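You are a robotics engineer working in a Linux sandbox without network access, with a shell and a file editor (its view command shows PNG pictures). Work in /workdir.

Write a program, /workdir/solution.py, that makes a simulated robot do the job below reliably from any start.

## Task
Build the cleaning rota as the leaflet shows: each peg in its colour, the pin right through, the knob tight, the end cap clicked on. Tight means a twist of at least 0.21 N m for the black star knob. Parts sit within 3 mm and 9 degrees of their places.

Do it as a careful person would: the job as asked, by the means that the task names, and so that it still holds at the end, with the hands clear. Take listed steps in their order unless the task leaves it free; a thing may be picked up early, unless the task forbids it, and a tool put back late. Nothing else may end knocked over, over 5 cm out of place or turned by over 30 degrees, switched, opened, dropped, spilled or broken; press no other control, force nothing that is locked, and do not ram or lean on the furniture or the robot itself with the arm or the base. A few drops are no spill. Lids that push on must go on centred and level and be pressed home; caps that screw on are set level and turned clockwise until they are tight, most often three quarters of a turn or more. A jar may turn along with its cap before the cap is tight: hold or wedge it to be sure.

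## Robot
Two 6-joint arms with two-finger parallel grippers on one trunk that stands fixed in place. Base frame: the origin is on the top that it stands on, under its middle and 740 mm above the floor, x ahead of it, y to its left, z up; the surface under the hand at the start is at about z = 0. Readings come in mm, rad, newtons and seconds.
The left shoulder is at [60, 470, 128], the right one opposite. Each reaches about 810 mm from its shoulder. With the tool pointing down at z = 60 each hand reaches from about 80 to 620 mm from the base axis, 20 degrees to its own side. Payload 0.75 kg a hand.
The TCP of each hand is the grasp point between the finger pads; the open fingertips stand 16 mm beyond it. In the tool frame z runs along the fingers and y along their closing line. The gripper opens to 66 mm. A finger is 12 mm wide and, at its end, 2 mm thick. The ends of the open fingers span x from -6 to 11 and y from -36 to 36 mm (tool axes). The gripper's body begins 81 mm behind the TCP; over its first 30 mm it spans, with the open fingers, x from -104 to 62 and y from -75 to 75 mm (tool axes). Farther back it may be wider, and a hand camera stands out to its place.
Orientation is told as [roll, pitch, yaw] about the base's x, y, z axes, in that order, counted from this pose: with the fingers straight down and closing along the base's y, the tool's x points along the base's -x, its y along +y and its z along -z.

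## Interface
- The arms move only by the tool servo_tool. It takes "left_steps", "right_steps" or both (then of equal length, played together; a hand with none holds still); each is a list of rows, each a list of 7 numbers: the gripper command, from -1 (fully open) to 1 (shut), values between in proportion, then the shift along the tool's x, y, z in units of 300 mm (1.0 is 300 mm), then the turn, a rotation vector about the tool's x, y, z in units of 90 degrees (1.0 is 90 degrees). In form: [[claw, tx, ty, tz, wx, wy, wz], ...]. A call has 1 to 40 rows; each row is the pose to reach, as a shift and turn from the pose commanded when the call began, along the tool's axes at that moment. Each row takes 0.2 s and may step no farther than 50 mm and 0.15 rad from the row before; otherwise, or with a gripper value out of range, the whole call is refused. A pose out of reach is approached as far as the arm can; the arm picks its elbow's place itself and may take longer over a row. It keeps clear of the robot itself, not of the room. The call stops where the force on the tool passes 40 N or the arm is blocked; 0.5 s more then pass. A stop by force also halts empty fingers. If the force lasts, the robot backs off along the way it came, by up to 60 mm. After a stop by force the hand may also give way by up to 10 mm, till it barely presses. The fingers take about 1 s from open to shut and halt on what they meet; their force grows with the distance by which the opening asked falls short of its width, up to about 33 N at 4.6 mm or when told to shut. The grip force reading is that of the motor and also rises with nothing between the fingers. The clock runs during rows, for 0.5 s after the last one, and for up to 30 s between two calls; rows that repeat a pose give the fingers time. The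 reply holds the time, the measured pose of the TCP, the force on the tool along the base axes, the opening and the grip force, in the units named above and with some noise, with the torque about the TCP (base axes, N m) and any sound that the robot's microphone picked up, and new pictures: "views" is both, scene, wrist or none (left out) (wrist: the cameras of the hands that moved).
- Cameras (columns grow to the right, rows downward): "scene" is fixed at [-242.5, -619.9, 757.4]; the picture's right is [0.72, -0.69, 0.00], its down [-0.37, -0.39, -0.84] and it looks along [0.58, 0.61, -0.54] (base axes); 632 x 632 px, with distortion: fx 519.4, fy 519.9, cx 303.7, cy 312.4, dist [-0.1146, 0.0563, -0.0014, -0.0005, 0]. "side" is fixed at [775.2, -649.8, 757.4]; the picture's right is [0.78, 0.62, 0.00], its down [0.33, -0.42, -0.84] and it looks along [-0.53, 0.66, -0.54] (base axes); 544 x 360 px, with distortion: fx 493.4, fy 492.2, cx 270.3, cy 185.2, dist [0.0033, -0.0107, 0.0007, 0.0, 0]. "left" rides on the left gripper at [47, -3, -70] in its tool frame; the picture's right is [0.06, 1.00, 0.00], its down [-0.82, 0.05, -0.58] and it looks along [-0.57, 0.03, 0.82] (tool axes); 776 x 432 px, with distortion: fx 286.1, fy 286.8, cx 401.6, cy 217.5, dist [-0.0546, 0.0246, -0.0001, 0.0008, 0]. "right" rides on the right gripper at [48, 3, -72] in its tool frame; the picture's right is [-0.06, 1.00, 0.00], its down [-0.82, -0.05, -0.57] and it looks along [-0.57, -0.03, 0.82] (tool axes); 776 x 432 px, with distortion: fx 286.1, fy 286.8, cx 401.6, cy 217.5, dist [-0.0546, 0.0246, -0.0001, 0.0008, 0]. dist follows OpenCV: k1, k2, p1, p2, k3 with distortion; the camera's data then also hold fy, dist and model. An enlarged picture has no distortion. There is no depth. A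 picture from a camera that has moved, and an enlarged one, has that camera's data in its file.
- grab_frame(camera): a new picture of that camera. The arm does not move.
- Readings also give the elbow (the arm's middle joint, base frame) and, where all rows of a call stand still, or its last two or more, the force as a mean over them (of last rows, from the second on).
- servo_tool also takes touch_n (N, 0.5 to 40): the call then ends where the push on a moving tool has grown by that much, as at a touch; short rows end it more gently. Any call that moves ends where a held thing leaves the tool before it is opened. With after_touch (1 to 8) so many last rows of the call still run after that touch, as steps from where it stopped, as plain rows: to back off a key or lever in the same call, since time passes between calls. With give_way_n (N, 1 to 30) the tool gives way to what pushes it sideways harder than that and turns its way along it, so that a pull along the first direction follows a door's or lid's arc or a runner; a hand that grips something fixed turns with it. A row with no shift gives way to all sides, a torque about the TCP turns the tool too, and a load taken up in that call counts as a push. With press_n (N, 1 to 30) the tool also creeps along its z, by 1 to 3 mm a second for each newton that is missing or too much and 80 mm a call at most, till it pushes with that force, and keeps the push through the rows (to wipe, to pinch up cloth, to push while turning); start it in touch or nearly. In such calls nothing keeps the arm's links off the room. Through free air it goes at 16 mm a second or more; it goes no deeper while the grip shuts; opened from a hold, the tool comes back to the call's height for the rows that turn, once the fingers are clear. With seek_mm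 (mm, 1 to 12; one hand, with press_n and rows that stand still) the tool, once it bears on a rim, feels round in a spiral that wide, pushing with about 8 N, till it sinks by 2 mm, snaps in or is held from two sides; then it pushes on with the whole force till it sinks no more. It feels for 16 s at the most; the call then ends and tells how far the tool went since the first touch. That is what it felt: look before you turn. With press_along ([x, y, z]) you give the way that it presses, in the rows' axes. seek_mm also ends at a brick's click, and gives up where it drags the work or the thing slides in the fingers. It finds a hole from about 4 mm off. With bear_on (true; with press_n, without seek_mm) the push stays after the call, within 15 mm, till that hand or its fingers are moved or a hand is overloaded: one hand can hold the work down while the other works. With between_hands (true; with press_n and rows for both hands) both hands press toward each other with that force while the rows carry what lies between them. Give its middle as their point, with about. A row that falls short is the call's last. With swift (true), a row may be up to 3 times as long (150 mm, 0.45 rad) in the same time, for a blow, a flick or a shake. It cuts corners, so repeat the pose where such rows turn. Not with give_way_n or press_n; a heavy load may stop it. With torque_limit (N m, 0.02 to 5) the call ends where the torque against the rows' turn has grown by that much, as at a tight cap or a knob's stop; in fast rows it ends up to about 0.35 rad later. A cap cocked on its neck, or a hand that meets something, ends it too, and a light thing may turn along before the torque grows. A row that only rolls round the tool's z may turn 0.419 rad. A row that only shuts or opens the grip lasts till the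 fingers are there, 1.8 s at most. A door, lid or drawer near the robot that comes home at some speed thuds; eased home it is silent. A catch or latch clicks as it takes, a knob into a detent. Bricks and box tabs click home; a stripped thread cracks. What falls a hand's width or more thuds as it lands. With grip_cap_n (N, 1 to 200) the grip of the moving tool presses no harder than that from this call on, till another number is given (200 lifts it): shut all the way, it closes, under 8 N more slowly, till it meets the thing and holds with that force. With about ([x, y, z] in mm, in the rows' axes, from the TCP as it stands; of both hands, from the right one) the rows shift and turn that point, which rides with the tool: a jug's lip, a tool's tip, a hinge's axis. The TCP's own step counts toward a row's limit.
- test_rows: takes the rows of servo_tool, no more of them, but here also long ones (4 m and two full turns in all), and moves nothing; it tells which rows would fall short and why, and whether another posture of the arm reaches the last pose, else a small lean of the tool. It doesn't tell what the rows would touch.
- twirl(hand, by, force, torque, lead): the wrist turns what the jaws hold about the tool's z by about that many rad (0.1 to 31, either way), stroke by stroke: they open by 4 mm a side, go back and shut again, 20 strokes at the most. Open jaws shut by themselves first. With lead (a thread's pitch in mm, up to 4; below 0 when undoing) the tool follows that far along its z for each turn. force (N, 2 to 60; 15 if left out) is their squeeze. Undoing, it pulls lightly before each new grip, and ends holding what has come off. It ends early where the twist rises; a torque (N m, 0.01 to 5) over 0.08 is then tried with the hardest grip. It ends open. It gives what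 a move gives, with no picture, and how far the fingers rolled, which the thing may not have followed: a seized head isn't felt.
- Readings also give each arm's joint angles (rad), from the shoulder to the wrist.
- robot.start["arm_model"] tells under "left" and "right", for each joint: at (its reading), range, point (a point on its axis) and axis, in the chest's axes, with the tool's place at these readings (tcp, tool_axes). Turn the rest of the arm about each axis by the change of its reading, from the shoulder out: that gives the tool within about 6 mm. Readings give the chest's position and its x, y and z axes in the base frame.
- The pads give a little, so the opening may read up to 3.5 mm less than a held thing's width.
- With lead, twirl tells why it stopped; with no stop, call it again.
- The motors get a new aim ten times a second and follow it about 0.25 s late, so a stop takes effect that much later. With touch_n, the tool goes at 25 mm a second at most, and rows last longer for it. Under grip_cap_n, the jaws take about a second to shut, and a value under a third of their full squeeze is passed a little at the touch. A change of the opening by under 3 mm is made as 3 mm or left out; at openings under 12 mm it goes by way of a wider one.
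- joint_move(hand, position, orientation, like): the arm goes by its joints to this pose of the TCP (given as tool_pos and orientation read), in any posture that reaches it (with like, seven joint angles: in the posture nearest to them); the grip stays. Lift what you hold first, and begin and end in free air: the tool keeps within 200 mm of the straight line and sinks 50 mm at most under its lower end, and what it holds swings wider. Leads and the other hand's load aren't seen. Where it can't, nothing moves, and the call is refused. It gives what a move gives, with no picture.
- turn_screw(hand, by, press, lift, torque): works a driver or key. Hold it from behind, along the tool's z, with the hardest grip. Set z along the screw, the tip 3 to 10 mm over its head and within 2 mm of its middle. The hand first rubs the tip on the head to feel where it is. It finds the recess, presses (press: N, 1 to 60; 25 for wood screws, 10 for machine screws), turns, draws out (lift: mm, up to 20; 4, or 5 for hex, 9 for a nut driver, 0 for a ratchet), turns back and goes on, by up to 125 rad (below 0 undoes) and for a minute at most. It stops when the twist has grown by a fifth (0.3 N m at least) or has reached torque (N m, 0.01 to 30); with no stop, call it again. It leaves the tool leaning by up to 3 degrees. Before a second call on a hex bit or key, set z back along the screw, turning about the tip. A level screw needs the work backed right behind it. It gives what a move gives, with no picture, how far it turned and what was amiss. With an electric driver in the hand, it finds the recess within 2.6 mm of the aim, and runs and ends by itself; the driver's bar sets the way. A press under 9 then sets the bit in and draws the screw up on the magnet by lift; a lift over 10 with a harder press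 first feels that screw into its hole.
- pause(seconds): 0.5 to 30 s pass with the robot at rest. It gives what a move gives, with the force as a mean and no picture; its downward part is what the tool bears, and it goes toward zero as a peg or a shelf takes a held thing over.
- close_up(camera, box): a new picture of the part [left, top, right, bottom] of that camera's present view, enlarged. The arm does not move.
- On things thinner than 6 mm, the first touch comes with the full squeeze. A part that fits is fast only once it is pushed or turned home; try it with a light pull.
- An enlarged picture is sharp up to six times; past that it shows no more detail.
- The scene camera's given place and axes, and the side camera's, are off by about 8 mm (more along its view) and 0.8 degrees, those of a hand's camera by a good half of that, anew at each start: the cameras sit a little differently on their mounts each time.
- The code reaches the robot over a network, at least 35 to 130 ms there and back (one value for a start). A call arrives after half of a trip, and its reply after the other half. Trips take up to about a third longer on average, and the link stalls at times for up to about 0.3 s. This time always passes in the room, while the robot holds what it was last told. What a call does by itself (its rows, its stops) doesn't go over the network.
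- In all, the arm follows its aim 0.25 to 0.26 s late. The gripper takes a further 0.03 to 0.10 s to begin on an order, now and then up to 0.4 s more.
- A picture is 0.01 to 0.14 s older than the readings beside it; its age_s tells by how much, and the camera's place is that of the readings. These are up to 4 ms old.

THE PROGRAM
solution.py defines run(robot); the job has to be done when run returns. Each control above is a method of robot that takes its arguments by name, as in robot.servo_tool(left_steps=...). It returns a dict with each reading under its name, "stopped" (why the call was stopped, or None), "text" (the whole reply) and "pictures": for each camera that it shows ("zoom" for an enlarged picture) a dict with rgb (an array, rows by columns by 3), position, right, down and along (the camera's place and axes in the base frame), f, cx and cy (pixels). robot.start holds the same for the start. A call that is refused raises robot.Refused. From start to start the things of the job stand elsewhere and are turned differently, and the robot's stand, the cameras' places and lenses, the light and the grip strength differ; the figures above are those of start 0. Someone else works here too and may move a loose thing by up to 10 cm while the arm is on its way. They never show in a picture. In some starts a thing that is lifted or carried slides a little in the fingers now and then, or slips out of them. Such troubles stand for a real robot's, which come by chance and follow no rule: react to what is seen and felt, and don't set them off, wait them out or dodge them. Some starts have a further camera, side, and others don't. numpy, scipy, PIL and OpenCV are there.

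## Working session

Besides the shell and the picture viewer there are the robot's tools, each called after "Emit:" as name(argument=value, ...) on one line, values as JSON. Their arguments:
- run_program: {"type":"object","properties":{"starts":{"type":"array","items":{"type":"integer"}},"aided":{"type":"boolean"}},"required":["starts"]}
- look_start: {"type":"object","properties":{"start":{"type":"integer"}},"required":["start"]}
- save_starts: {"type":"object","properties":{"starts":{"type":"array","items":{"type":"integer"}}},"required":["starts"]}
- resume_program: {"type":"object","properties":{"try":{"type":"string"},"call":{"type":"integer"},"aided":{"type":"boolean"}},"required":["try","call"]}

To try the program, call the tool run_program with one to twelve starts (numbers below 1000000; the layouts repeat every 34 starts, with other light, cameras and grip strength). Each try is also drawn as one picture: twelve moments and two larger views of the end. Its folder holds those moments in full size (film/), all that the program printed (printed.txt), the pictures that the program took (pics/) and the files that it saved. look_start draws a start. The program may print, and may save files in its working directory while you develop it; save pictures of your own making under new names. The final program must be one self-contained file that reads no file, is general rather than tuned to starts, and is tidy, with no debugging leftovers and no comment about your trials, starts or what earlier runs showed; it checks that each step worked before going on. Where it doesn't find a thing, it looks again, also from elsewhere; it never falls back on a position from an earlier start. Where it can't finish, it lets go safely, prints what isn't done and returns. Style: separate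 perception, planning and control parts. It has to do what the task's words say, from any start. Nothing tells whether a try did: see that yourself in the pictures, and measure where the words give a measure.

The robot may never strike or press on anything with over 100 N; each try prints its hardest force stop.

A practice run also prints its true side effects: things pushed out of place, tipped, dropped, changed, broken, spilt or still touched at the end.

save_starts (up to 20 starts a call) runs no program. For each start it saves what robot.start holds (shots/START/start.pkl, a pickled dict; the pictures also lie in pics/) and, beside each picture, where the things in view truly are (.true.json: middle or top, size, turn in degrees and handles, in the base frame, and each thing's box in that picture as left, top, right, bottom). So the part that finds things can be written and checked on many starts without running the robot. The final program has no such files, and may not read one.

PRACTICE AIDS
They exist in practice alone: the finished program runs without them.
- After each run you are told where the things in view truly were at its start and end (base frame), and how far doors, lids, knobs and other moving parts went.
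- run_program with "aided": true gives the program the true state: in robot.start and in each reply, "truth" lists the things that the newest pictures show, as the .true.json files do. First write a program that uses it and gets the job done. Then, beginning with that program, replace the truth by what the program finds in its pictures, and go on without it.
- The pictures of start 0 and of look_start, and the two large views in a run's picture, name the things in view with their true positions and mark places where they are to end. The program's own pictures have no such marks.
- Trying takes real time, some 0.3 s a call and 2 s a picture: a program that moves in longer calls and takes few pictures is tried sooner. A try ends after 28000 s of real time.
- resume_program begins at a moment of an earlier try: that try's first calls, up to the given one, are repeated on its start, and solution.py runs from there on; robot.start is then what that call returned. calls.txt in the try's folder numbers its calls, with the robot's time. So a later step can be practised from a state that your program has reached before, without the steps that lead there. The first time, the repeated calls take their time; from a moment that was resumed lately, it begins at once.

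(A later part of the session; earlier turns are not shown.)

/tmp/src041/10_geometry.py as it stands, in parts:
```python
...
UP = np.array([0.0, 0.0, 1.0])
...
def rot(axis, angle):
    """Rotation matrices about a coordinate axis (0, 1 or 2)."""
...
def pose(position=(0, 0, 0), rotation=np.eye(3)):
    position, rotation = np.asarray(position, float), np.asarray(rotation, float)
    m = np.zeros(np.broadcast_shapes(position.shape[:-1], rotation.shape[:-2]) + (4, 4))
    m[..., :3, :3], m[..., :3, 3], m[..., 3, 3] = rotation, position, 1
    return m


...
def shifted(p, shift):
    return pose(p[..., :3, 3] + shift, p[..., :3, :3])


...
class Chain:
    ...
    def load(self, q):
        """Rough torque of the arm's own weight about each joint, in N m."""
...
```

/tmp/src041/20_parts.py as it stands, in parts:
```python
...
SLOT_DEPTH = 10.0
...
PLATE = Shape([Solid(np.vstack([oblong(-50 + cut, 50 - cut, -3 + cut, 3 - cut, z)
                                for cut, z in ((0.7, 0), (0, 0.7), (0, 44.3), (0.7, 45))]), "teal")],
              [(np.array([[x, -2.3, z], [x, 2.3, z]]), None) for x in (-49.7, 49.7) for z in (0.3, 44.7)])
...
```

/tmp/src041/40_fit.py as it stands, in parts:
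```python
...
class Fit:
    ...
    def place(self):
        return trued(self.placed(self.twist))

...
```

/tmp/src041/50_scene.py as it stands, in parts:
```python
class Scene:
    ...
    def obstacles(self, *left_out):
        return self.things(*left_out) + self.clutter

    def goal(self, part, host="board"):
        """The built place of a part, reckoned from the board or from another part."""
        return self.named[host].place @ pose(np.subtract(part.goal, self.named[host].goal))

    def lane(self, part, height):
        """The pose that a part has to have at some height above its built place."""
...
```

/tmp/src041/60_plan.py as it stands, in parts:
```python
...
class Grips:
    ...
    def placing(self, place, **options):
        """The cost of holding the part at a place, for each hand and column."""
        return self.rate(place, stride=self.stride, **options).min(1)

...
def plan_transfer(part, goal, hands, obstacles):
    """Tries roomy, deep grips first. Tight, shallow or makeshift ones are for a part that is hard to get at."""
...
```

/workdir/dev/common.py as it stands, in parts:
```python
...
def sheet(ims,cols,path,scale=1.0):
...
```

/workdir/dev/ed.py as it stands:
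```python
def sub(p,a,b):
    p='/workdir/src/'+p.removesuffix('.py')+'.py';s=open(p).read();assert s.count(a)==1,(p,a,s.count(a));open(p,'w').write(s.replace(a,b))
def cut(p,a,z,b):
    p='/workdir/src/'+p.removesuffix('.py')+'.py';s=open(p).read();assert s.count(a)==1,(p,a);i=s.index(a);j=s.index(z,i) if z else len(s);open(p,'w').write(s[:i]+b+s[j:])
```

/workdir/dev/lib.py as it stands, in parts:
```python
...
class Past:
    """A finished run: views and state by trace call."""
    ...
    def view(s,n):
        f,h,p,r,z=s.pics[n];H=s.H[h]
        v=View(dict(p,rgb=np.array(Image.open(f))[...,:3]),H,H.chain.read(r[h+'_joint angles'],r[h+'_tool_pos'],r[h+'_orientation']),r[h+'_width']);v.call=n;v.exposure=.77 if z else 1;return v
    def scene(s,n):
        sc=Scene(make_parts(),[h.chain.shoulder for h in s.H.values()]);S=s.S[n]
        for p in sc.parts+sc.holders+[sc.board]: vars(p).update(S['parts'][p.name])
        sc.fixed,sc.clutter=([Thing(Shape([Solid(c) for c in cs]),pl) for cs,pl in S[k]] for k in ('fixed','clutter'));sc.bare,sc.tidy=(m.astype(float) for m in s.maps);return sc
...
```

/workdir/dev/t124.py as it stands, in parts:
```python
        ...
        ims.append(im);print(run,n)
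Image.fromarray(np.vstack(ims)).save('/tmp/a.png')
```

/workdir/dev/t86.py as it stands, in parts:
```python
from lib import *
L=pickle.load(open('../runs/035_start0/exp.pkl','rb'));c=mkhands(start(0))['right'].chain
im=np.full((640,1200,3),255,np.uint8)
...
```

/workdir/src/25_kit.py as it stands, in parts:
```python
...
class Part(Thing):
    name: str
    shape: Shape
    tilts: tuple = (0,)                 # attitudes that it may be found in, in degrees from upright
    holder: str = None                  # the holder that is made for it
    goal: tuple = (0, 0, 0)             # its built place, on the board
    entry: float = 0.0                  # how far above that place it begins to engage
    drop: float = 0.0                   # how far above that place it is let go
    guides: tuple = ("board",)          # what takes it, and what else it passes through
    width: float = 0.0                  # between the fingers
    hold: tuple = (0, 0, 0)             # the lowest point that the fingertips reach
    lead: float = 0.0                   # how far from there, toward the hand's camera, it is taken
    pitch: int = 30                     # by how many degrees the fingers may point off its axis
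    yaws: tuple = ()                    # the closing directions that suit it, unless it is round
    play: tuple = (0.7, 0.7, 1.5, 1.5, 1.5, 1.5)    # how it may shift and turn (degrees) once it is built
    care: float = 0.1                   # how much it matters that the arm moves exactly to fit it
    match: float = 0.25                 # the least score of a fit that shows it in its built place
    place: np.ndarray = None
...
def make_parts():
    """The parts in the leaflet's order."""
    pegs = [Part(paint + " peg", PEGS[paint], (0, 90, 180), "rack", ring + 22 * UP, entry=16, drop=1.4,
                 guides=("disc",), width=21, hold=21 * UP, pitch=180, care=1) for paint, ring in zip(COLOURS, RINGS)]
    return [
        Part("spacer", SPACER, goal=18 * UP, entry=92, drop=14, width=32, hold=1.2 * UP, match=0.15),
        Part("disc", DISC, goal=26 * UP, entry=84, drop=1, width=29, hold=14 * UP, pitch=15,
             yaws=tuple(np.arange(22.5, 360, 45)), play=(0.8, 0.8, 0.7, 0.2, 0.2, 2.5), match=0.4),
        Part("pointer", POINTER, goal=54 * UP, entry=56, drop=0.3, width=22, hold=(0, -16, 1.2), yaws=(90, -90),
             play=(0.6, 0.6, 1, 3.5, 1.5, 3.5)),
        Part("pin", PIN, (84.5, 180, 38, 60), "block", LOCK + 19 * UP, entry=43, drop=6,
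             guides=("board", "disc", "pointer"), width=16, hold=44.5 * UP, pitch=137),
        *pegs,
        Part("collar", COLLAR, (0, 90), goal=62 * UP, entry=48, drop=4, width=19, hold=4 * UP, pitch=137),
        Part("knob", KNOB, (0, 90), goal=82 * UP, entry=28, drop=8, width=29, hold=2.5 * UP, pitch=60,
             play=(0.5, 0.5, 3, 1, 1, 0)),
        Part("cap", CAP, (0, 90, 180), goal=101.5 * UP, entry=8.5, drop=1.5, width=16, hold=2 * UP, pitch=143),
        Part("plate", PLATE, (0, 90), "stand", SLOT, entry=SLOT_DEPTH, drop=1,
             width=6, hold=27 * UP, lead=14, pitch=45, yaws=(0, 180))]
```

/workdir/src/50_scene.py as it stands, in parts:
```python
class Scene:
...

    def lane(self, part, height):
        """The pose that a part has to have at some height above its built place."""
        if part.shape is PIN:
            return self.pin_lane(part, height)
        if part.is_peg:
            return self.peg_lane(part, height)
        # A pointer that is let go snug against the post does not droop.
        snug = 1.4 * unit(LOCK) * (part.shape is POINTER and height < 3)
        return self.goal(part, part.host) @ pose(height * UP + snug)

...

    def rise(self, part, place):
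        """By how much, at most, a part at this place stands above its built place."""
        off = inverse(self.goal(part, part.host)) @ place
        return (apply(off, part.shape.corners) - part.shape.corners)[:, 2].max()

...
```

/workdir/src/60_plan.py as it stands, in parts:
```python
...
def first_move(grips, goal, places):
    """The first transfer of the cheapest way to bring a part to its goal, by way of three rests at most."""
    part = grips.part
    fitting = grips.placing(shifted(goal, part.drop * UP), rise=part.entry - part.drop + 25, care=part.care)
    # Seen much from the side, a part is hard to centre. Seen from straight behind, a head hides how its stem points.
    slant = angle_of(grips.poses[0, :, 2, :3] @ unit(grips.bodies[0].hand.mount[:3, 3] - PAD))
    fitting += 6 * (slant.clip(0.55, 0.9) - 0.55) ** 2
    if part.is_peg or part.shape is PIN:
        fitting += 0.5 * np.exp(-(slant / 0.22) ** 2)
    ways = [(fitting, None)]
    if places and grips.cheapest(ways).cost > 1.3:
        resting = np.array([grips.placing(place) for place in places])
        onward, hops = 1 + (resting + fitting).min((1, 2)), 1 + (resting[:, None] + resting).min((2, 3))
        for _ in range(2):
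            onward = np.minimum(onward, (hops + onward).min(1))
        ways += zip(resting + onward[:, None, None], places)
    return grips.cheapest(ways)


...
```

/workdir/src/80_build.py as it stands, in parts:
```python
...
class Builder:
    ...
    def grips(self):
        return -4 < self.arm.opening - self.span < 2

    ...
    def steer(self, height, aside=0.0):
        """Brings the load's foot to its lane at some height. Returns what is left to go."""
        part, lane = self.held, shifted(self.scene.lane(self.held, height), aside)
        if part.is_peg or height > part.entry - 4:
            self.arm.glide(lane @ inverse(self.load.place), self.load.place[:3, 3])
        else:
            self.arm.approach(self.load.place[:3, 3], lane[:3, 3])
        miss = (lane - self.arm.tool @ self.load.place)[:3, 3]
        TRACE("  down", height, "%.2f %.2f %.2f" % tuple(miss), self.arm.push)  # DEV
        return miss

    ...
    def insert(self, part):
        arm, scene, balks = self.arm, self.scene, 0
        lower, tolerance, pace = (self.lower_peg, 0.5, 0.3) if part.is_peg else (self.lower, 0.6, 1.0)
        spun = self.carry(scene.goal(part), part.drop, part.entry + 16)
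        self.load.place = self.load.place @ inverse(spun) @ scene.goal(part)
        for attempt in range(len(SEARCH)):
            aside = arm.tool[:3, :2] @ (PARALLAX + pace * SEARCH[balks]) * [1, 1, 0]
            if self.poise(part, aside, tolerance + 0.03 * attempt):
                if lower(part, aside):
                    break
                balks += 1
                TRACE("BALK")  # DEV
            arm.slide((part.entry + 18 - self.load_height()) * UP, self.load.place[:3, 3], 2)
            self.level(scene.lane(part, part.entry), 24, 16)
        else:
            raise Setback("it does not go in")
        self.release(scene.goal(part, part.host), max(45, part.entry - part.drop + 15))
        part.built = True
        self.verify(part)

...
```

```bash
cd /workdir/dev; cat > e_.py <<'E'
from ed import *
sub('25_kit','''    drop: float = 0.0                   # how far above that place it is let go
''','''    drop: float = 0.0                   # how far above that place it is let go
    dive: float = 0.0                   # the angle by which it goes in corner first
''')
sub('25_kit','''SLOT, entry=SLOT_DEPTH, drop=1,''','''SLOT, entry=15, drop=1, dive=0.1,''')
sub('50_scene','''    def lane(self, part, height):
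        """The pose that a part has to have at some height above its built place."""
''','''    def lane(self, part, held, height):
        """The pose that a part, held so in the tool's frame, has to have at some height above its built place."""
        if part.shape is PLATE:
            return self.plate_lane(part, np.sign(held[0, 0]), height)
''')
sub('50_scene','''    def rise(self, part, place):''','''    def plate_lane(self, plate, end, height):
        """The corner that the camera sees goes in first. It is pushed to the slot's end, so that the other clears."""
        along = np.interp(height, [1, 5, 10, 12], [0.3, 1.3, 1.3, -2.5])
        dive = np.interp(height, [1, 7], [0, plate.dive])
        return self.goal(plate) @ pose([end * along, 0, height], rot(1, end * dive))

    def rise(self, part, place):''')
sub('60_plan','''    fitting = grips.placing(shifted(goal, part.drop * UP), rise=part.entry - part.drop + 25, care=part.care)
''','''    fitting = np.mean([grips.placing(goal @ pose(part.drop * UP, rot(1, dive)), rise=part.entry - part.drop + 25,
                                     care=part.care) for dive in {-part.dive, part.dive}], 0)
''')
sub('80_build','''shifted(self.scene.lane(self.held, height), aside)
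        if part.is_peg or height''','''shifted(self.scene.lane(self.held, self.load.place, height), aside)
        if part.is_peg or part.dive or height''')
sub('80_build','scene.lane(part, part.entry)','scene.lane(part, self.load.place, part.entry)')
E
python3 e_.py; cat > t125.py <<'E'
from lib import *
for d in sorted(sum((glob.glob('/workdir/runs/%s/state.pkl'%p) for p in sys.argv[1:]),[])):
    run=d.split('/')[-2];T=[l.split() for l in open(f'/workdir/runs/{run}/trace.txt') if ' PLATE ' in l]
    if not T: continue
    P=Past(run);n=int(T[0][0]);sc=P.scene(n);p=sc.named['plate'];o=[]
    for dive in (0,.1):
        p.dive=dive;t=plan_transfer(p,sc.goal(p),list(P.H.values()),sc.obstacles(p))
        o.append('none' if t is None else '%.0f%s %.1f'%(np.degrees(np.arctan2(t.grip[2,0],-t.grip[2,2])),'>'*(t.rest is not None),t.cost))
    print(run[1:3]+'_'+run[9:],' / '.join(o),end=' | ')
E
python3 t125.py '031*' '033*' '037*' '038*' '039*' '040*' '041*'
```

```text
31_1 0 0.2 / 0 0.2 | 31_17 0 0.3 / 0 0.3 | 31_2 0> 1.7 / 0> 1.8 | 31_27 37 1.2 / 37 1.2 | 31_4 37 1.2 / 37 1.2 | 33_3 0 0.2 / 0 0.2 | 33_5 -15 0.5 / -15 0.5 | 33_7 37 1.1 / 37 1.1 | 33_8 0 0.2 / 0 0.2 | 37_14 0 0.2 / 0 0.2 | 37_15 28 0.8 / 28 0.8 | 37_6 45 1.5 / 45 1.5 | 37_9 37 1.4 / 37 1.4 | 38_20 0 0.2 / 0 0.2 | 38_22 28 1.0 / 28 1.0 | 38_29 28 0.6 / 28 0.6 | 39_21 0 0.2 / 0 0.2 | 39_23 0 0.2 / 0 0.2 | 39_24 0 0.2 / 0 0.2 | 39_25 0 0.2 / 0 0.2 | 39_26 37 1.1 / 37 1.1 | 39_28 -15> 1.5 / -15> 1.6 | 39_30 -15> 1.7 / -15> 1.7 | 40_10 37 1.0 / 37 1.1 | 40_11 0 0.2 / 0 0.2 | 40_12 45 1.6 / 45 1.6 | 40_18 -15> 1.5 / -15> 1.5 | 40_31 0> 1.4 / 0> 1.5 | 40_32 15 0.6 / 15 0.6 | 40_33 37 1.0 / 37 1.1 | 41_36 0> 1.7 / 0> 1.8 | 41_45 0 0.2 / 0 0.2 | 41_47 37 1.1 / 37 1.1 | 41_50 45 1.7 / 45 1.7 | 41_53 37 1.1 / 37 1.1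 | 41_60 37 1.1 / 37 1.1 | 41_65 0> 1.4 / 0> 1.4 | 
```

```bash
cd /workdir; python3 dev/ev.py 041_start50 | cut -c1-200; awk '$1>=112 && $1<=152' runs/041_start50/trace.txt | cut -c1-110 | grep -v held; awk '$1>=478 && $1<=492' runs/041_start50/trace.txt | cut -c1-120
```

```text
== 041_start50
52 spacer R28 di B130 B150 po | 213 pin R53 wh wh gr gr | 417 red R53> re
   464 [l z85 w20] disc(1) -1 1 0 2 0
   485 [l z75 w20] disc(1) 1 -1 1 -2 4
   522 [l z74 w20] disc(1) 0 0 0 -2 0
   592 [l z60 w20] disc(1) -1 1 -1 2 -4
607 blue R-87> | 626 blue L53> bl bl ye or or pu pu co | 964 knob L15 T T T | 1089 cap L0 snap | 1129 plate L45
1179 END cpu 141 mem 395
115   track board  #24 s0.00 v0.00 [0.0 0 0 0 0 0]
116   down 96 -0.05 -0.77 2.04 -2.2
117   down 93 -0.07 -0.47 -0.36 3.0
118   down 90 0.77 0.59 0.29 3.6
119   track board  #27 s0.00 v0.00 [0.0 0 0 0 0 0]
120   down 87.5 0.13 -0.25 0.64 3.5
121   down 85.8 0.14 -0.09 1.04 2.3
122   down 83 -0.07 -0.24 0.52 3.6
123   down 81 -0.15 0.38 0.13 3.6
124   down 78.5 0.50 -0.71 1.02 3.5
125   down 72.0 -0.04 0.04 -0.54 3.7
126   down 65.6 -0.01 -0.10 0.06 3.8
127   down 59.1 -0.16 0.24 -0.42 2.9
128   down 52.7 -0.40 0.50 -1.35 9.2
129   down 46.2 -0.47 0.82 -7.65 17.1
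130   more 53.7 20.0
130 BALK
134   track board  #30 s0.00 v0.00 [0.0 0 0 0 0 0]
135   down 96 -0.41 -0.10 3.00 -0.3
136   down 93 1.20 0.24 1.19 2.4
137   down 90 0.34 -0.27 1.79 2.2
138   track board  #33 s0.00 v0.00 [0.0 0 0 0 0 0]
139   down 87.5 0.15 -0.16 0.99 2.7
140   down 85.8 0.13 -0.12 0.88 3.0
141   down 83 0.19 -0.09 0.34 2.6
142   down 81 0.16 -0.25 0.48 3.1
143   down 78.5 -0.07 -0.10 0.53 2.0
144   down 72.0 0.12 -0.36 -1.67 2.7
145   down 65.6 0.22 0.84 -2.86 4.6
146   more 65.5 3.6
147   down 59.1 -0.30 0.47 -0.04 2.9
148   down 52.7 -0.03 -0.27 -1.49 8.4
149   down 46.2 -0.22 -0.00 -7.90 17.8
150   more 53.8 21.7
150 BALK
478   held #204 s0.55 v0.41 [0.4 0.1 0 0 1.2 0] or #205 s0.58 v0.41 [0.5 0.1 -0.1 -0.1 1.5 0]
478   track board  #206 s0.82 v0.35 [0.0 0 -0.1 0 0 0]
478   track disc  #207 s0.72 v0.26 [0.1 0 -0.1 0 0 0.1]
479   down 28 0.53 -0.42 0.72 -2.6
480   down 25 -0.51 0.04 0.03 4.5
481   down 22 -0.49 0.07 -0.87 3.6
483   held #208 s0.63 v0.41 [-0.1 -0.1 0.1 0.1 -0.1 0] or #209 s0.62 v0.39 [-0.7 0 0.5 0.1 -1.3 0]
483    zoom #210 s0.58 v0.81 [-0.4 0 0.2 0 -0.9 0]
483   track board  #211 s0.84 v0.35 [0.1 0 -0.3 0 0 0]
483   track disc  #212 s0.72 v0.25 [0 0 0.1 0 0 0]
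483    zoom #213 s0.76 v0.40 [0 0.1 0.1 0.1 0 0]
484   down 19.7 -0.22 -0.46 0.95 2.6
485   down 17.6 0.39 0.98 -0.53 5.6
486   down 15.5 0.17 1.67 -2.11 9.7
487   down 15 -0.09 2.09 -2.56 9.7
490   held #214 s0.57 v0.41 [0.4 0 -0.2 0 0.4 0] or #215 s0.55 v0.41 [1.0 0 -0.9 0 1.0 0]
490   track board  #216 s0.83 v0.35 [-0.3 0 0 0 0.1 0]
490   track disc  #217 s0.72 v0.26 [0.0 0 0 -0.1 0 -2.0]
491   down 28 1.61 -1.02 2.37 -2.8
492   down 25 0.54 -0.82 0.16 3.4
```

```bash
cd /workdir/dev; cat > t123.py <<'E'
from lib import *
P=Past(sys.argv[1]);ims=[]
for n in map(int,sys.argv[2:]):
    n=min(k for k in P.pics if k>=n)
    v=P.view(n);im=v.rgb[:432].copy();cv2.putText(im,str(n),(5,20),0,.7,(255,0,255),2)
    ims.append(im)
sheet(ims,2,'/tmp/a.png')
E
python3 t123.py 041_start50 119 134 482 490; python3 - <<'E'
import pickle
L=pickle.load(open('/workdir/runs/041_start50/log.pkl','rb'))
for n in [119,121,123,125,127,128,129,130,131,141,145,149,150,160,165,170,172,462,463,464,465,466,467,468,483,484,485,486,487,488,490,522,590,592]:
    r=L[n][2];print(n,' | '.join('%s %d %d %d y%d t%d'%(t['name'][:8],*t['centre'],t['yaw'],t['tilt']) for t in r.get('truth',[]) if any(k in t['name'] for k in (('disc','board','spacer') if n<200 else ('disc','red room','pointer',' pin')))))
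E
```

```text
119 rota boa 333 83 55 y-86 t0 | flat spa 324 82 22 y-162 t0 | rota dis 323 82 130 y-85 t1
121 rota boa 333 83 55 y-86 t0 | flat spa 324 82 22 y-162 t0 | rota dis 324 83 125 y-85 t1
123 rota boa 333 83 55 y-86 t0 | flat spa 324 82 22 y-162 t0 | rota dis 324 83 121 y-85 t0
125 rota boa 333 83 55 y-86 t0 | flat spa 324 82 22 y-162 t0 | rota dis 324 83 113 y-85 t0
127 rota boa 333 83 55 y-86 t0 | flat spa 324 82 22 y-162 t0 | rota dis 324 82 100 y-85 t0
128 rota boa 333 83 55 y-86 t0 | flat spa 324 82 22 y-162 t0 | rota dis 324 82 95 y-85 t0
129 rota boa 333 83 55 y-86 t0 | flat spa 324 82 22 y-162 t0 | rota dis 324 82 95 y-85 t0
130 rota boa 333 83 55 y-86 t0 | flat spa 324 82 22 y-162 t0 | rota dis 324 82 95 y-85 t0
131 rota boa 333 83 55 y-86 t0 | flat spa 324 82 22 y-162 t0 | rota dis 325 83 121 y-85 t3
141 rota boa 333 83 55 y-86 t0 | flat spa 324 82 22 y-162 t0 | rota dis 324 83 123 y-86 t0
145 rota boa 333 83 55 y-86 t0 | flat spa 324 82 22 y-162 t0 | rota dis 324 82 109 y-86 t0
149 rota boa 333 83 55 y-86 t0 | flat spa 324 82 22 y-162 t0 | rota dis 324 83 95 y-86 t1
150 rota boa 333 83 55 y-86 t0 | flat spa 324 82 22 y-162 t0 | rota dis 324 83 95 y-86 t1
160 rota boa 333 83 55 y-86 t0 | flat spa 324 82 22 y-162 t0 | rota dis 324 82 127 y-86 t0
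165 rota boa 333 83 55 y-86 t0 | flat spa 324 82 22 y-162 t0 | rota dis 324 82 105 y-86 t0
170 rota boa 333 83 55 y-86 t0 | flat spa 324 82 22 y-162 t0 | rota dis 324 82 73 y-86 t0
172 rota boa 333 83 55 y-86 t0 | flat spa 324 82 22 y-162 t0 | rota dis 324 82 62 y-86 t0
462 rota dis 324 82 41 y-86 t4 | red room 374 65 55 y-44 t12 | red poin 299 81 58 y-86 t10 | lock pin 291 80 49 y116 t1
463 rota dis 324 82 41 y-87 t4 | red room 375 64 55 y-45 t14 | red poin 299 81 58 y-87 t10 | lock pin 291 81 49 y115 t1
464 rota dis 323 83 40 y-84 t0 | red room 373 67 66 y-45 t15 | red poin 299 81 57 y-85 t9 | lock pin 291 80 48 y117 t1
465 rota dis 323 83 40 y-84 t0 | red room 374 66 70 y-45 t14 | red poin 299 81 57 y-85 t9 | lock pin 291 80 48 y117 t1
466 rota dis 323 83 40 y-84 t0 | red room 373 66 70 y-45 t14 | red poin 299 81 57 y-85 t9 | lock pin 291 80 48 y117 t1
467 rota dis 323 83 40 y-84 t0 | red room 373 68 64 y-44 t14 | red poin 299 81 57 y-85 t9 | lock pin 291 80 48 y117 t1
468 rota dis 323 83 40 y-84 t0 | red room 372 68 60 y-44 t14 | red poin 299 81 57 y-85 t9 | lock pin 291 80 48 y117 t1
483 rota dis 323 83 40 y-84 t0 | red room 372 68 60 y-44 t14 | red poin 299 80 57 y-85 t9 | lock pin 291 80 48 y116 t1
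484 rota dis 324 82 41 y-84 t3 | red room 373 68 56 y-44 t13 | red poin 300 80 57 y-85 t10 | lock pin 291 79 48 y117 t1
485 rota dis 324 82 41 y-86 t4 | red room 372 67 55 y-44 t13 | red poin 299 81 58 y-87 t10 | lock pin 291 80 48 y115 t1
486 rota dis 324 82 41 y-86 t4 | red room 372 66 55 y-44 t14 | red poin 299 81 58 y-87 t10 | lock pin 291 80 48 y115 t1
487 rota dis 324 82 41 y-87 t4 | red room 372 66 55 y-45 t14 | red poin 299 81 58 y-88 t10 | lock pin 291 81 48 y114 t1
488 rota dis 323 83 40 y-86 t0 | red room 372 67 69 y-44 t15 | red poin 299 81 57 y-88 t9 | lock pin 291 81 48 y114 t1
490 rota dis 323 83 40 y-86 t0 | red room 371 68 67 y-45 t15 | red poin 299 81 57 y-88 t9 | lock pin 291 81 48 y114 t1
522 rota dis 324 82 41 y-88 t4 | red room 371 66 55 y-49 t17 | red poin 299 83 58 y-92 t11 | lock pin 291 82 48 y108 t4
590 rota dis 323 83 40 y-87 t0 | red room 378 65 44 y-53 t1 | red poin 299 83 57 y-91 t10 | lock pin 291 82 48 y105 t4
592 rota dis 323 83 40 y-86 t0 | red room 377 65 43 y-53 t1 | red poin 299 83 57 y-91 t10 | lock pin 291 82 48 y105 t3
```

View /tmp/a.png

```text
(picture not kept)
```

```bash
cd /workdir; awk '$1>=417 && $1<=464' runs/041_start50/trace.txt | cut -c1-120 | grep -v "track board\|track disc"; python3 - <<'E'
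import pickle
L=pickle.load(open('/workdir/runs/041_start50/log.pkl','rb'));last={}
for n in range(180,620):
    for t in L[n][2].get('truth',[]):
        if any(k in t['name'] for k in ('red room','pointer')):
            if abs(t['tilt']-last.get(t['name'],0))>2: print(n,'%s %d %d %d y%d t%d'%(t['name'][:8],*t['centre'],t['yaw'],t['tilt']),end=' | ');last[t['name']]=t['tilt']
E
```

```text
417 RED PEG right 53.0 3.5 relay t599 cpu65
419   track red peg  #173 s0.82 v0.83 [-0.2 0.3 0 0 0 0.8]
424   shut 19.6 [-0.3 0.8 0.3] [0.1 0.4 -0.3]
426   held #174 s0.75 v0.41 [0.3 0.1 0.3 -0.3 0.1 -0.4] or #175 s0.76 v0.41 [-0.2 0.1 1.0 -0.3 -0.2 -0.4]
429   held #176 s0.82 v0.41 [-0.1 0 0.1 0 0 0] or #177 s0.83 v0.41 [-0.1 0 0.2 0 0 0]
436   track red peg  #178 s0.83 v0.72 [0.1 0.6 0 0 0 0]
438 RED PEG left 15.0 0.9  t670 cpu66
441   track red peg  #179 s0.82 v0.72 [0.2 0.6 0 0 0 0]
446   shut 19.6 [-0.1 -0.4 0] [-0.2 0.2 -0.1]
448   held #180 s0.72 v0.39 [-0.1 -0.2 0.2 -0.7 0.1 -0.2] or #181 s0.79 v0.41 [-0.5 -0.2 1.2 -0.6 0.2 -0.2]
451   held #182 s0.53 v0.37 [0.1 0 0.2 0 0.9 0] SLID #183 s0.70 v0.40 [4.2 0 -3.2 -0.3 11.6 0]
454   held #184 s0.54 v0.40 [0 0 0 0 -0.5 0] or #185 s0.52 v0.41 [0.3 -0.2 -0.3 0.3 0.2 -0.1]
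455   down 28 0.00 -0.58 -0.10 5.1
456   down 25 0.19 0.87 -0.37 5.1
457   down 22 0.30 1.01 -0.12 4.9
459   held #188 s0.63 v0.41 [0.1 0 -0.1 0.1 0.3 0] or #189 s0.63 v0.41 [0.8 0 -0.8 0.1 1.5 0]
459    zoom #190 s0.58 v0.81 [0.1 -0.1 -0.2 0.2 -0.5 0]
459    zoom #193 s0.76 v0.39 [-0.1 -0.2 0 -1.0 0.5 0.3]
460   down 19.7 0.43 0.10 -0.60 4.2
461   down 17.6 -0.19 0.50 -1.56 7.1
462   down 15.5 -0.02 0.86 -3.05 3.3
463   down 15 -0.92 2.55 -3.19 12.9
180 red room 268 -206 10 y86 t90 | 209 red poin 299 81 57 y-86 t7 | 273 red poin 300 81 56 y-85 t11 | 276 red poin 299 80 57 y-85 t8 | 427 red room 132 -33 129 y81 t6 | 428 red room 138 10 44 y79 t0 | 449 red room 348 50 119 y-27 t5 | 450 red room 379 66 74 y-44 t0 | 453 red room 371 66 69 y-45 t12 | 464 red room 373 67 66 y-45 t15 | 475 red room 372 67 55 y-44 t12 | 488 red room 372 67 69 y-44 t15 | 512 red room 371 67 67 y-48 t18 | 520 red poin 299 83 57 y-91 t11 | 536 red room 370 66 66 y-50 t21 | 548 red room 369 67 65 y-53 t24 | 558 red room 371 66 55 y-55 t27 | 564 red room 376 62 72 y-53 t6 | 567 red room 377 62 74 y-53 t3 | 593 red room 377 65 42 y-53 t0 | 
```

```bash
cd /workdir/dev; cat ../src/40_fit.py; cat slides.py; grep -H SLID ../runs/03[3789]*/trace.txt ../runs/04[01]*/trace.txt | sed 's/..\/runs\/0//; s/_start/_/; s/\/trace.txt//; s/ v0...//g; s/  held//' | cut -c1-130; python3 fits.py 041_start50 180-191
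```

```text
# ======================================================================================
# Perception: fitting a shape's edges to views
# ======================================================================================

class Outline:
    """Points along those edges of a shape that a view can show, with their outward normals."""

    def __init__(self, shape, place, view, screens=(), lenient=False):
        spacing = 3 * length(apply(place, shape.middle) - view.eye) / view.focal[0]
        points, tangents, paints = shape.rims(place, view.project, spacing)
        seen = read_at(view.free, view.project(points)) & (view.depth(points) > 30)
        seen[seen] = ~shape.hides(place, view.eye, points[seen], -0.2)
        for thing in screens:
            seen[seen] = ~thing.shape.hides(thing.place, view.eye, points[seen], 1.0)
        self.view, self.points, self.paints, self.share = view, points[seen], paints[seen], seen.mean()
        along = unit(view.project(self.points + 0.1 * unit(tangents[seen])) - view.project(self.points))
        self.normals = along[:, ::-1] * [-1, 1]
        if lenient:
            plain = (np.minimum(*self.sides(view.project(self.points))) < 0.5) | (UNPAINTED[self.paints] > 0)
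            self.points, self.paints, self.normals = self.points[plain], self.paints[plain], self.normals[plain]

    def sides(self, pixels):
        """How like each edge's paint the picture is just inside and just outside of it."""
        return [LIKENESS[self.paints, read_at(self.view.labels, pixels + step * self.normals)] for step in (-2.0, 2.5)]

    def support(self, points):
        """From 0 to 1: how well the picture shows the right edge at each of the moved points."""
        pixels, (nx, ny) = self.view.project(points), self.normals.T
        edge = (read_at(self.view.edges, pixels) * np.c_[nx * nx - ny * ny, 2 * nx * ny]).sum(-1).clip(0) / 127
        return (0.25 + 0.75 * edge) * (0.25 + 0.75 * self.painted(pixels))

    def painted(self, pixels):
        return np.maximum(np.subtract(*self.sides(pixels)), UNPAINTED[self.paints])

    def offsets(self, reach):
        """How far out along its normal each edge shows in the picture, and how surely."""
        steps = np.arange(-reach - 0.5, reach + 0.6, 0.5)
        pixels = self.view.project(self.points) + steps[:, None, None] * self.normals
        across = self.normals[:, ::-1] * [-1, 1]
        profile = np.mean([cv2.remap(self.view.rgb, (pixels + k * across).astype(np.float32), None,
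                                     cv2.INTER_CUBIC) for k in (-1, 0, 1)], 0)
        slope = 2 * ndimage.gaussian_filter1d(profile, 1.3, 0, 1, mode="nearest") / (profile.mean((0, 2))[:, None] + 30)
        strength = length(slope) * (slope.sum(-1) * SHADE[self.paints] >= 0)
        low, peak, high = strength[:-2], strength[1:-1], strength[2:]
        merit = ((peak > low) & (peak >= high)) * peak ** 2 / (peak ** 2 + 0.06 ** 2) \
            * (0.3 + 0.7 * self.painted(pixels[1:-1]))
        best = (merit * np.exp(-(steps[1:-1, None] / reach) ** 2)).argmax(0), np.arange(len(self.points))
        fine = 0.25 * (high - low)[best] / np.maximum((2 * peak - low - high)[best], 1e-6)
        return steps[1:-1][best[0]] + fine.clip(-0.5, 0.5), merit[best]


class Fit:
    """Moves a shape from a guessed place to where it best matches some views. The spread tells
    how far it may shift along, and turn about, the axes of a frame, by default one at its middle.
    A lenient fit leaves out the edges that lie before something of the same colour."""

    def __init__(self, shape, place, views, spread, frame=None, screens=(), lenient=False):
        self.shape, self.guess, self.screens, self.lenient = shape, place, screens, lenient
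        self.spread, middle = np.r_[spread[:3], np.radians(spread[3:])], apply(place, shape.middle)
        self.frame, self.twist = pose(middle) if frame is None else frame, np.zeros(6)
        merits = [view.shows(middle, shape.radius) / length(view.eye - middle) for view in views]
        self.views = [views[k] for k in np.argsort(merits)[-7:]]

    def placed(self, twist):
        twist = twist * self.spread
        move = pose(twist[..., :3], Rotation.from_rotvec(twist[..., 3:]).as_matrix())
        return self.frame @ move @ inverse(self.frame) @ self.guess

    @property
    def place(self):
        return trued(self.placed(self.twist))

    def outlines(self):
        outlines = [Outline(self.shape, self.place, view, self.screens, self.lenient) for view in self.views]
        return [outline for outline in outlines if len(outline.points) > 5]

    def search(self, tries=400):
        chance = np.random.default_rng(0)
        for width in (1.0, 0.4, 0.15):
            twists = self.twist + width * np.vstack([np.zeros(6), chance.normal(size=(tries, 6))])
            moves, total = self.placed(twists) @ inverse(self.place), np.zeros(len(twists))
            for outline in self.outlines():
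                total += outline.support(outline.points @ moves[:, :3, :3].transpose(0, 2, 1)
                                         + moves[:, None, :3, 3]).sum(1)
            self.twist = twists[total.argmax()] * (self.spread > 0)
        return self

    def refine(self, *close_ups):
        self.views = [*self.views, *close_ups]
        for reach in (3.5, 2.5, 2.0):
            moves = self.placed(self.twist + 1e-3 * np.eye(6)) @ inverse(self.place)
            slopes, offsets, merits = [np.zeros((0, 7))], [[]], [[]]
            for outline in self.outlines():
                pixels = outline.view.project(outline.points)
                shifts = [outline.view.project(apply(move, outline.points)) - pixels for move in moves]
                # The last unknown is by how much blur and glare swell all the edges.
                slopes.append(np.c_[1e3 * (shifts * outline.normals).sum(-1).T, np.full(len(pixels), 0.2)])
                offset, merit = outline.offsets(reach)
                offsets.append(offset)
                merits.append(merit)
            slopes, offsets, merits = map(np.concatenate, (slopes, offsets, merits))
            change = np.zeros(7)
            for scale in (reach / 2, reach / 3, 0.6, 0.6):
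                weighted = slopes.T * 3 * merits / (1 + ((offsets - slopes @ change) / scale) ** 2) ** 1.5
                change = np.linalg.solve(weighted @ slopes + np.eye(7), weighted @ offsets - np.r_[self.twist, 0])
            self.twist = self.twist + change[:6]
        outlines = self.outlines()
        self.seen = sum(outline.share for outline in outlines)
        self.score = sum(o.share * o.support(o.points).mean() for o in outlines) / (self.seen + 0.02)
        return self

from lib import *
for run in sys.argv[1:]:
    L=pickle.load(open(f'/workdir/runs/{run}/log.pkl','rb'));H=mkhands(L[0][2]);S=pickle.load(open(f'/workdir/runs/{run}/state.pkl','rb'));S.pop('maps')
    for h,(e,t) in zip(H.values(),S[max(S)]['hands']): h.adjust(e)
    cur=None;out=[];n=0
    for c in sorted(S):
        s=S[c];r=L[c][2];side=('left','right')[s['arm']]
        if not s['load']: cur=None;continue
        if side+'_tool_pos' not in r: continue
        name=s['load'][0];t=[t for t in r.get('truth',[]) if t['name'].replace(' room','').endswith(name)]
        if not t: continue
        T=H[side].tool(H[side].chain.read(r[side+'_joint angles'],r[side+'_tool_pos'],r[side+'_orientation']));p=np.array(t[0]['centre'],float)
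        if cur is None: cur=s['load'][1];sh=[q for q in make_parts() if q.name==name][0].shape;last=None;n+=1
        P=T@cur;e=np.r_[p-apply(P,sh.middle),t[0]['tilt']-np.degrees(np.arccos(P[2,2].clip(-1,1)))]
        if last is not None and (length((e-last)[:3])>2.6 or abs(e-last)[3]>3): out.append('%d %s %s'%(c,name[:6],(e-last).round().astype(int)))
        last=e
    print(run,n,'holds:','; '.join(out))
33_5:231  #66 s0.30 [-0.5 -0.2 0.5 0 -0.2 0] SLID #67 s0.67 [-1.9 0.2 0.1 0 3.8 0]
33_8:647  #257 s0.46 [-0.3 -0.1 -0.4 0 -0.3 0] SLID #258 s0.61 [-3.5 0.2 2.3 0.1 8.9 0]
37_14:746  #249 s0.46 [0.4 0 0 0.1 0 0.8] SLID #250 s0.65 [0.3 0.6 6.3 -0.1 10.5 0]
37_14:749  #251 s0.43 [0.2 0.1 0.3 0.1 -0.2 -0.1] SLID #252 s0.62 [-0.9 0.2 7.1 0.7 -5.3 -0.3]
37_9:565  #232 s0.54 [0 0 0.1 0 0 0.1] SLID #233 s0.75 [-0.1 0 0.3 0 0.6 0.1]
37_9:783  #312 s0.45 [-0.1 0 -0.1 0 0.4 -0.2] SLID #313 s0.66 [-0.2 0.3 -0.9 -1.4 1.9 -1.3]
38_11:829  #310 s0.17 [0.2 0.1 0 0 -0.2 -0.1] SLID #311 s0.48 [7.5 0.4 3.3 0 -17.2 -0.1]
38_16:804  #298 s0.57 [0.0 0 -0.2 0.1 0.6 -0.3] SLID #299 s0.74 [-1.6 0.1 0.9 0.1 -6.1 -0.3]
38_16:1011  #365 s0.24 [-0.3 0.1 0.2 0.1 -0.4 0] SLID #366 s0.53 [2.0 -0.2 4.0 0 7.2 0]
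38_16:1176  #421 s0.38 [0.4 1.0 0.3 -0.5 0.4 0.1] SLID #422 s0.54 [2.8 -0.1 -1.0 0.1 0.4 -0.1]
38_19:700  #223 s0.31 [0.7 0 0.2 0.1 1.4 0] SLID #224 s0.77 [1.7 -0.3 1.5 -0.4 0 0.1]
38_29:236  #39 s0.36 [-0.1 -0.4 0.8 -0.1 0.5 0.2] SLID #40 s0.56 [1.0 0.1 0.5 0.1 -3.0 -1.2]
39_23:583  #288 s0.44 [-0.2 0.1 0.4 0.1 0.3 0] SLID #289 s0.68 [-4.5 0.1 5.9 0.1 -12.4 0.1]
39_23:794  #369 s0.49 [-0.1 0 -0.2 0 0.9 -0.5] SLID #370 s0.61 [-2.1 -0.1 0.2 0.5 1.9 -0.5]
39_24:59  #2 s0.44 [0.3 0 0 0 -1.1 0] SLID #3 s0.81 [-1.8 0.2 -0.5 -0.2 0 0]
40_11:1012  #367 s0.55 [0.1 0 0 0 0.6 0] SLID #368 s0.69 [0.3 0.1 0.8 0 4.2 -0.4]
40_12:674  #293 s0.50 [-0.2 0.1 0.5 0.3 0.7 0.1] SLID #294 s0.63 [-2.3 0.3 2.7 0 -3.8 0]
40_18:692  #309 s0.52 [-0.5 -0.4 1.1 -0.5 2.0 -0.1] SLID #310 s0.79 [-4.9 -0.3 5.6 -0.3 -6.3 -0.1]
40_31:1416  #577 s0.62 [-0.3 0 0.5 0.1 -0.3 0.1] SLID #578 s0.73 [0.8 -0.3 -1.8 0.3 1.5 -0.2]
40_31:1520  #638 s0.43 [-0.3 -0.1 -0.2 0.3 0.5 -0.2] SLID #639 s0.60 [-1.7 -0.4 -2.9 0.5 4.3 -0.5]
40_32:635  #304 s0.48 [0.0 0 0.1 0.1 -1.3 0.1] SLID #305 s0.61 [-2.1 0.3 1.9 0.1 -8.4 0.1]
40_33:583  #258 s0.46 [0.1 0 -0.1 0 0.5 0] SLID #259 s0.73 [5.4 -0.3 -4.3 0.4 11.8 0]
40_33:586  #260 s0.50 [-0.2 0.3 -0.3 0 -0.9 0.1] SLID #261 s0.64 [-5.6 0.1 2.8 0.1 -10.6 0]
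41_36:1131  #473 s0.63 [0 0.1 0 0.1 0 -0.1] SLID #474 s0.75 [-0.7 0.2 0.8 0.3 -0.4 0]
41_50:451  #182 s0.53 [0.1 0 0.2 0 0.9 0] SLID #183 s0.70 [4.2 0 -3.2 -0.3 11.6 0]
41_50:562  #274 s0.45 [0.7 0.1 -0.2 -0.2 -1.2 0] SLID #275 s0.71 [-9.0 0 2.6 0.1 -22.9 0]
41_50:565  #276 s0.59 [0.7 -0.1 -0.9 0 -0.2 0] SLID #277 s0.70 [-2.1 -0.1 2.0 0 -2.5 0]
41_53:340  #114 s0.58 [-0.1 0 -0.5 0.2 -0.7 0.3] SLID #115 s0.80 [-1.5 -0.3 0.9 -0.4 -0.7 -0.4]
41_65:136  #25 s0.63 [0.2 -0.1 1.9 0.2 1.5 -0.2] SLID #26 s0.82 [-0.1 0 3.1 -0.1 2.8 -0.5]
41_65:639  #276 s0.57 [0.1 0 -0.1 0 0.3 0] SLID #277 s0.69 [2.9 -0.1 -1.7 0 6.6 0]
```

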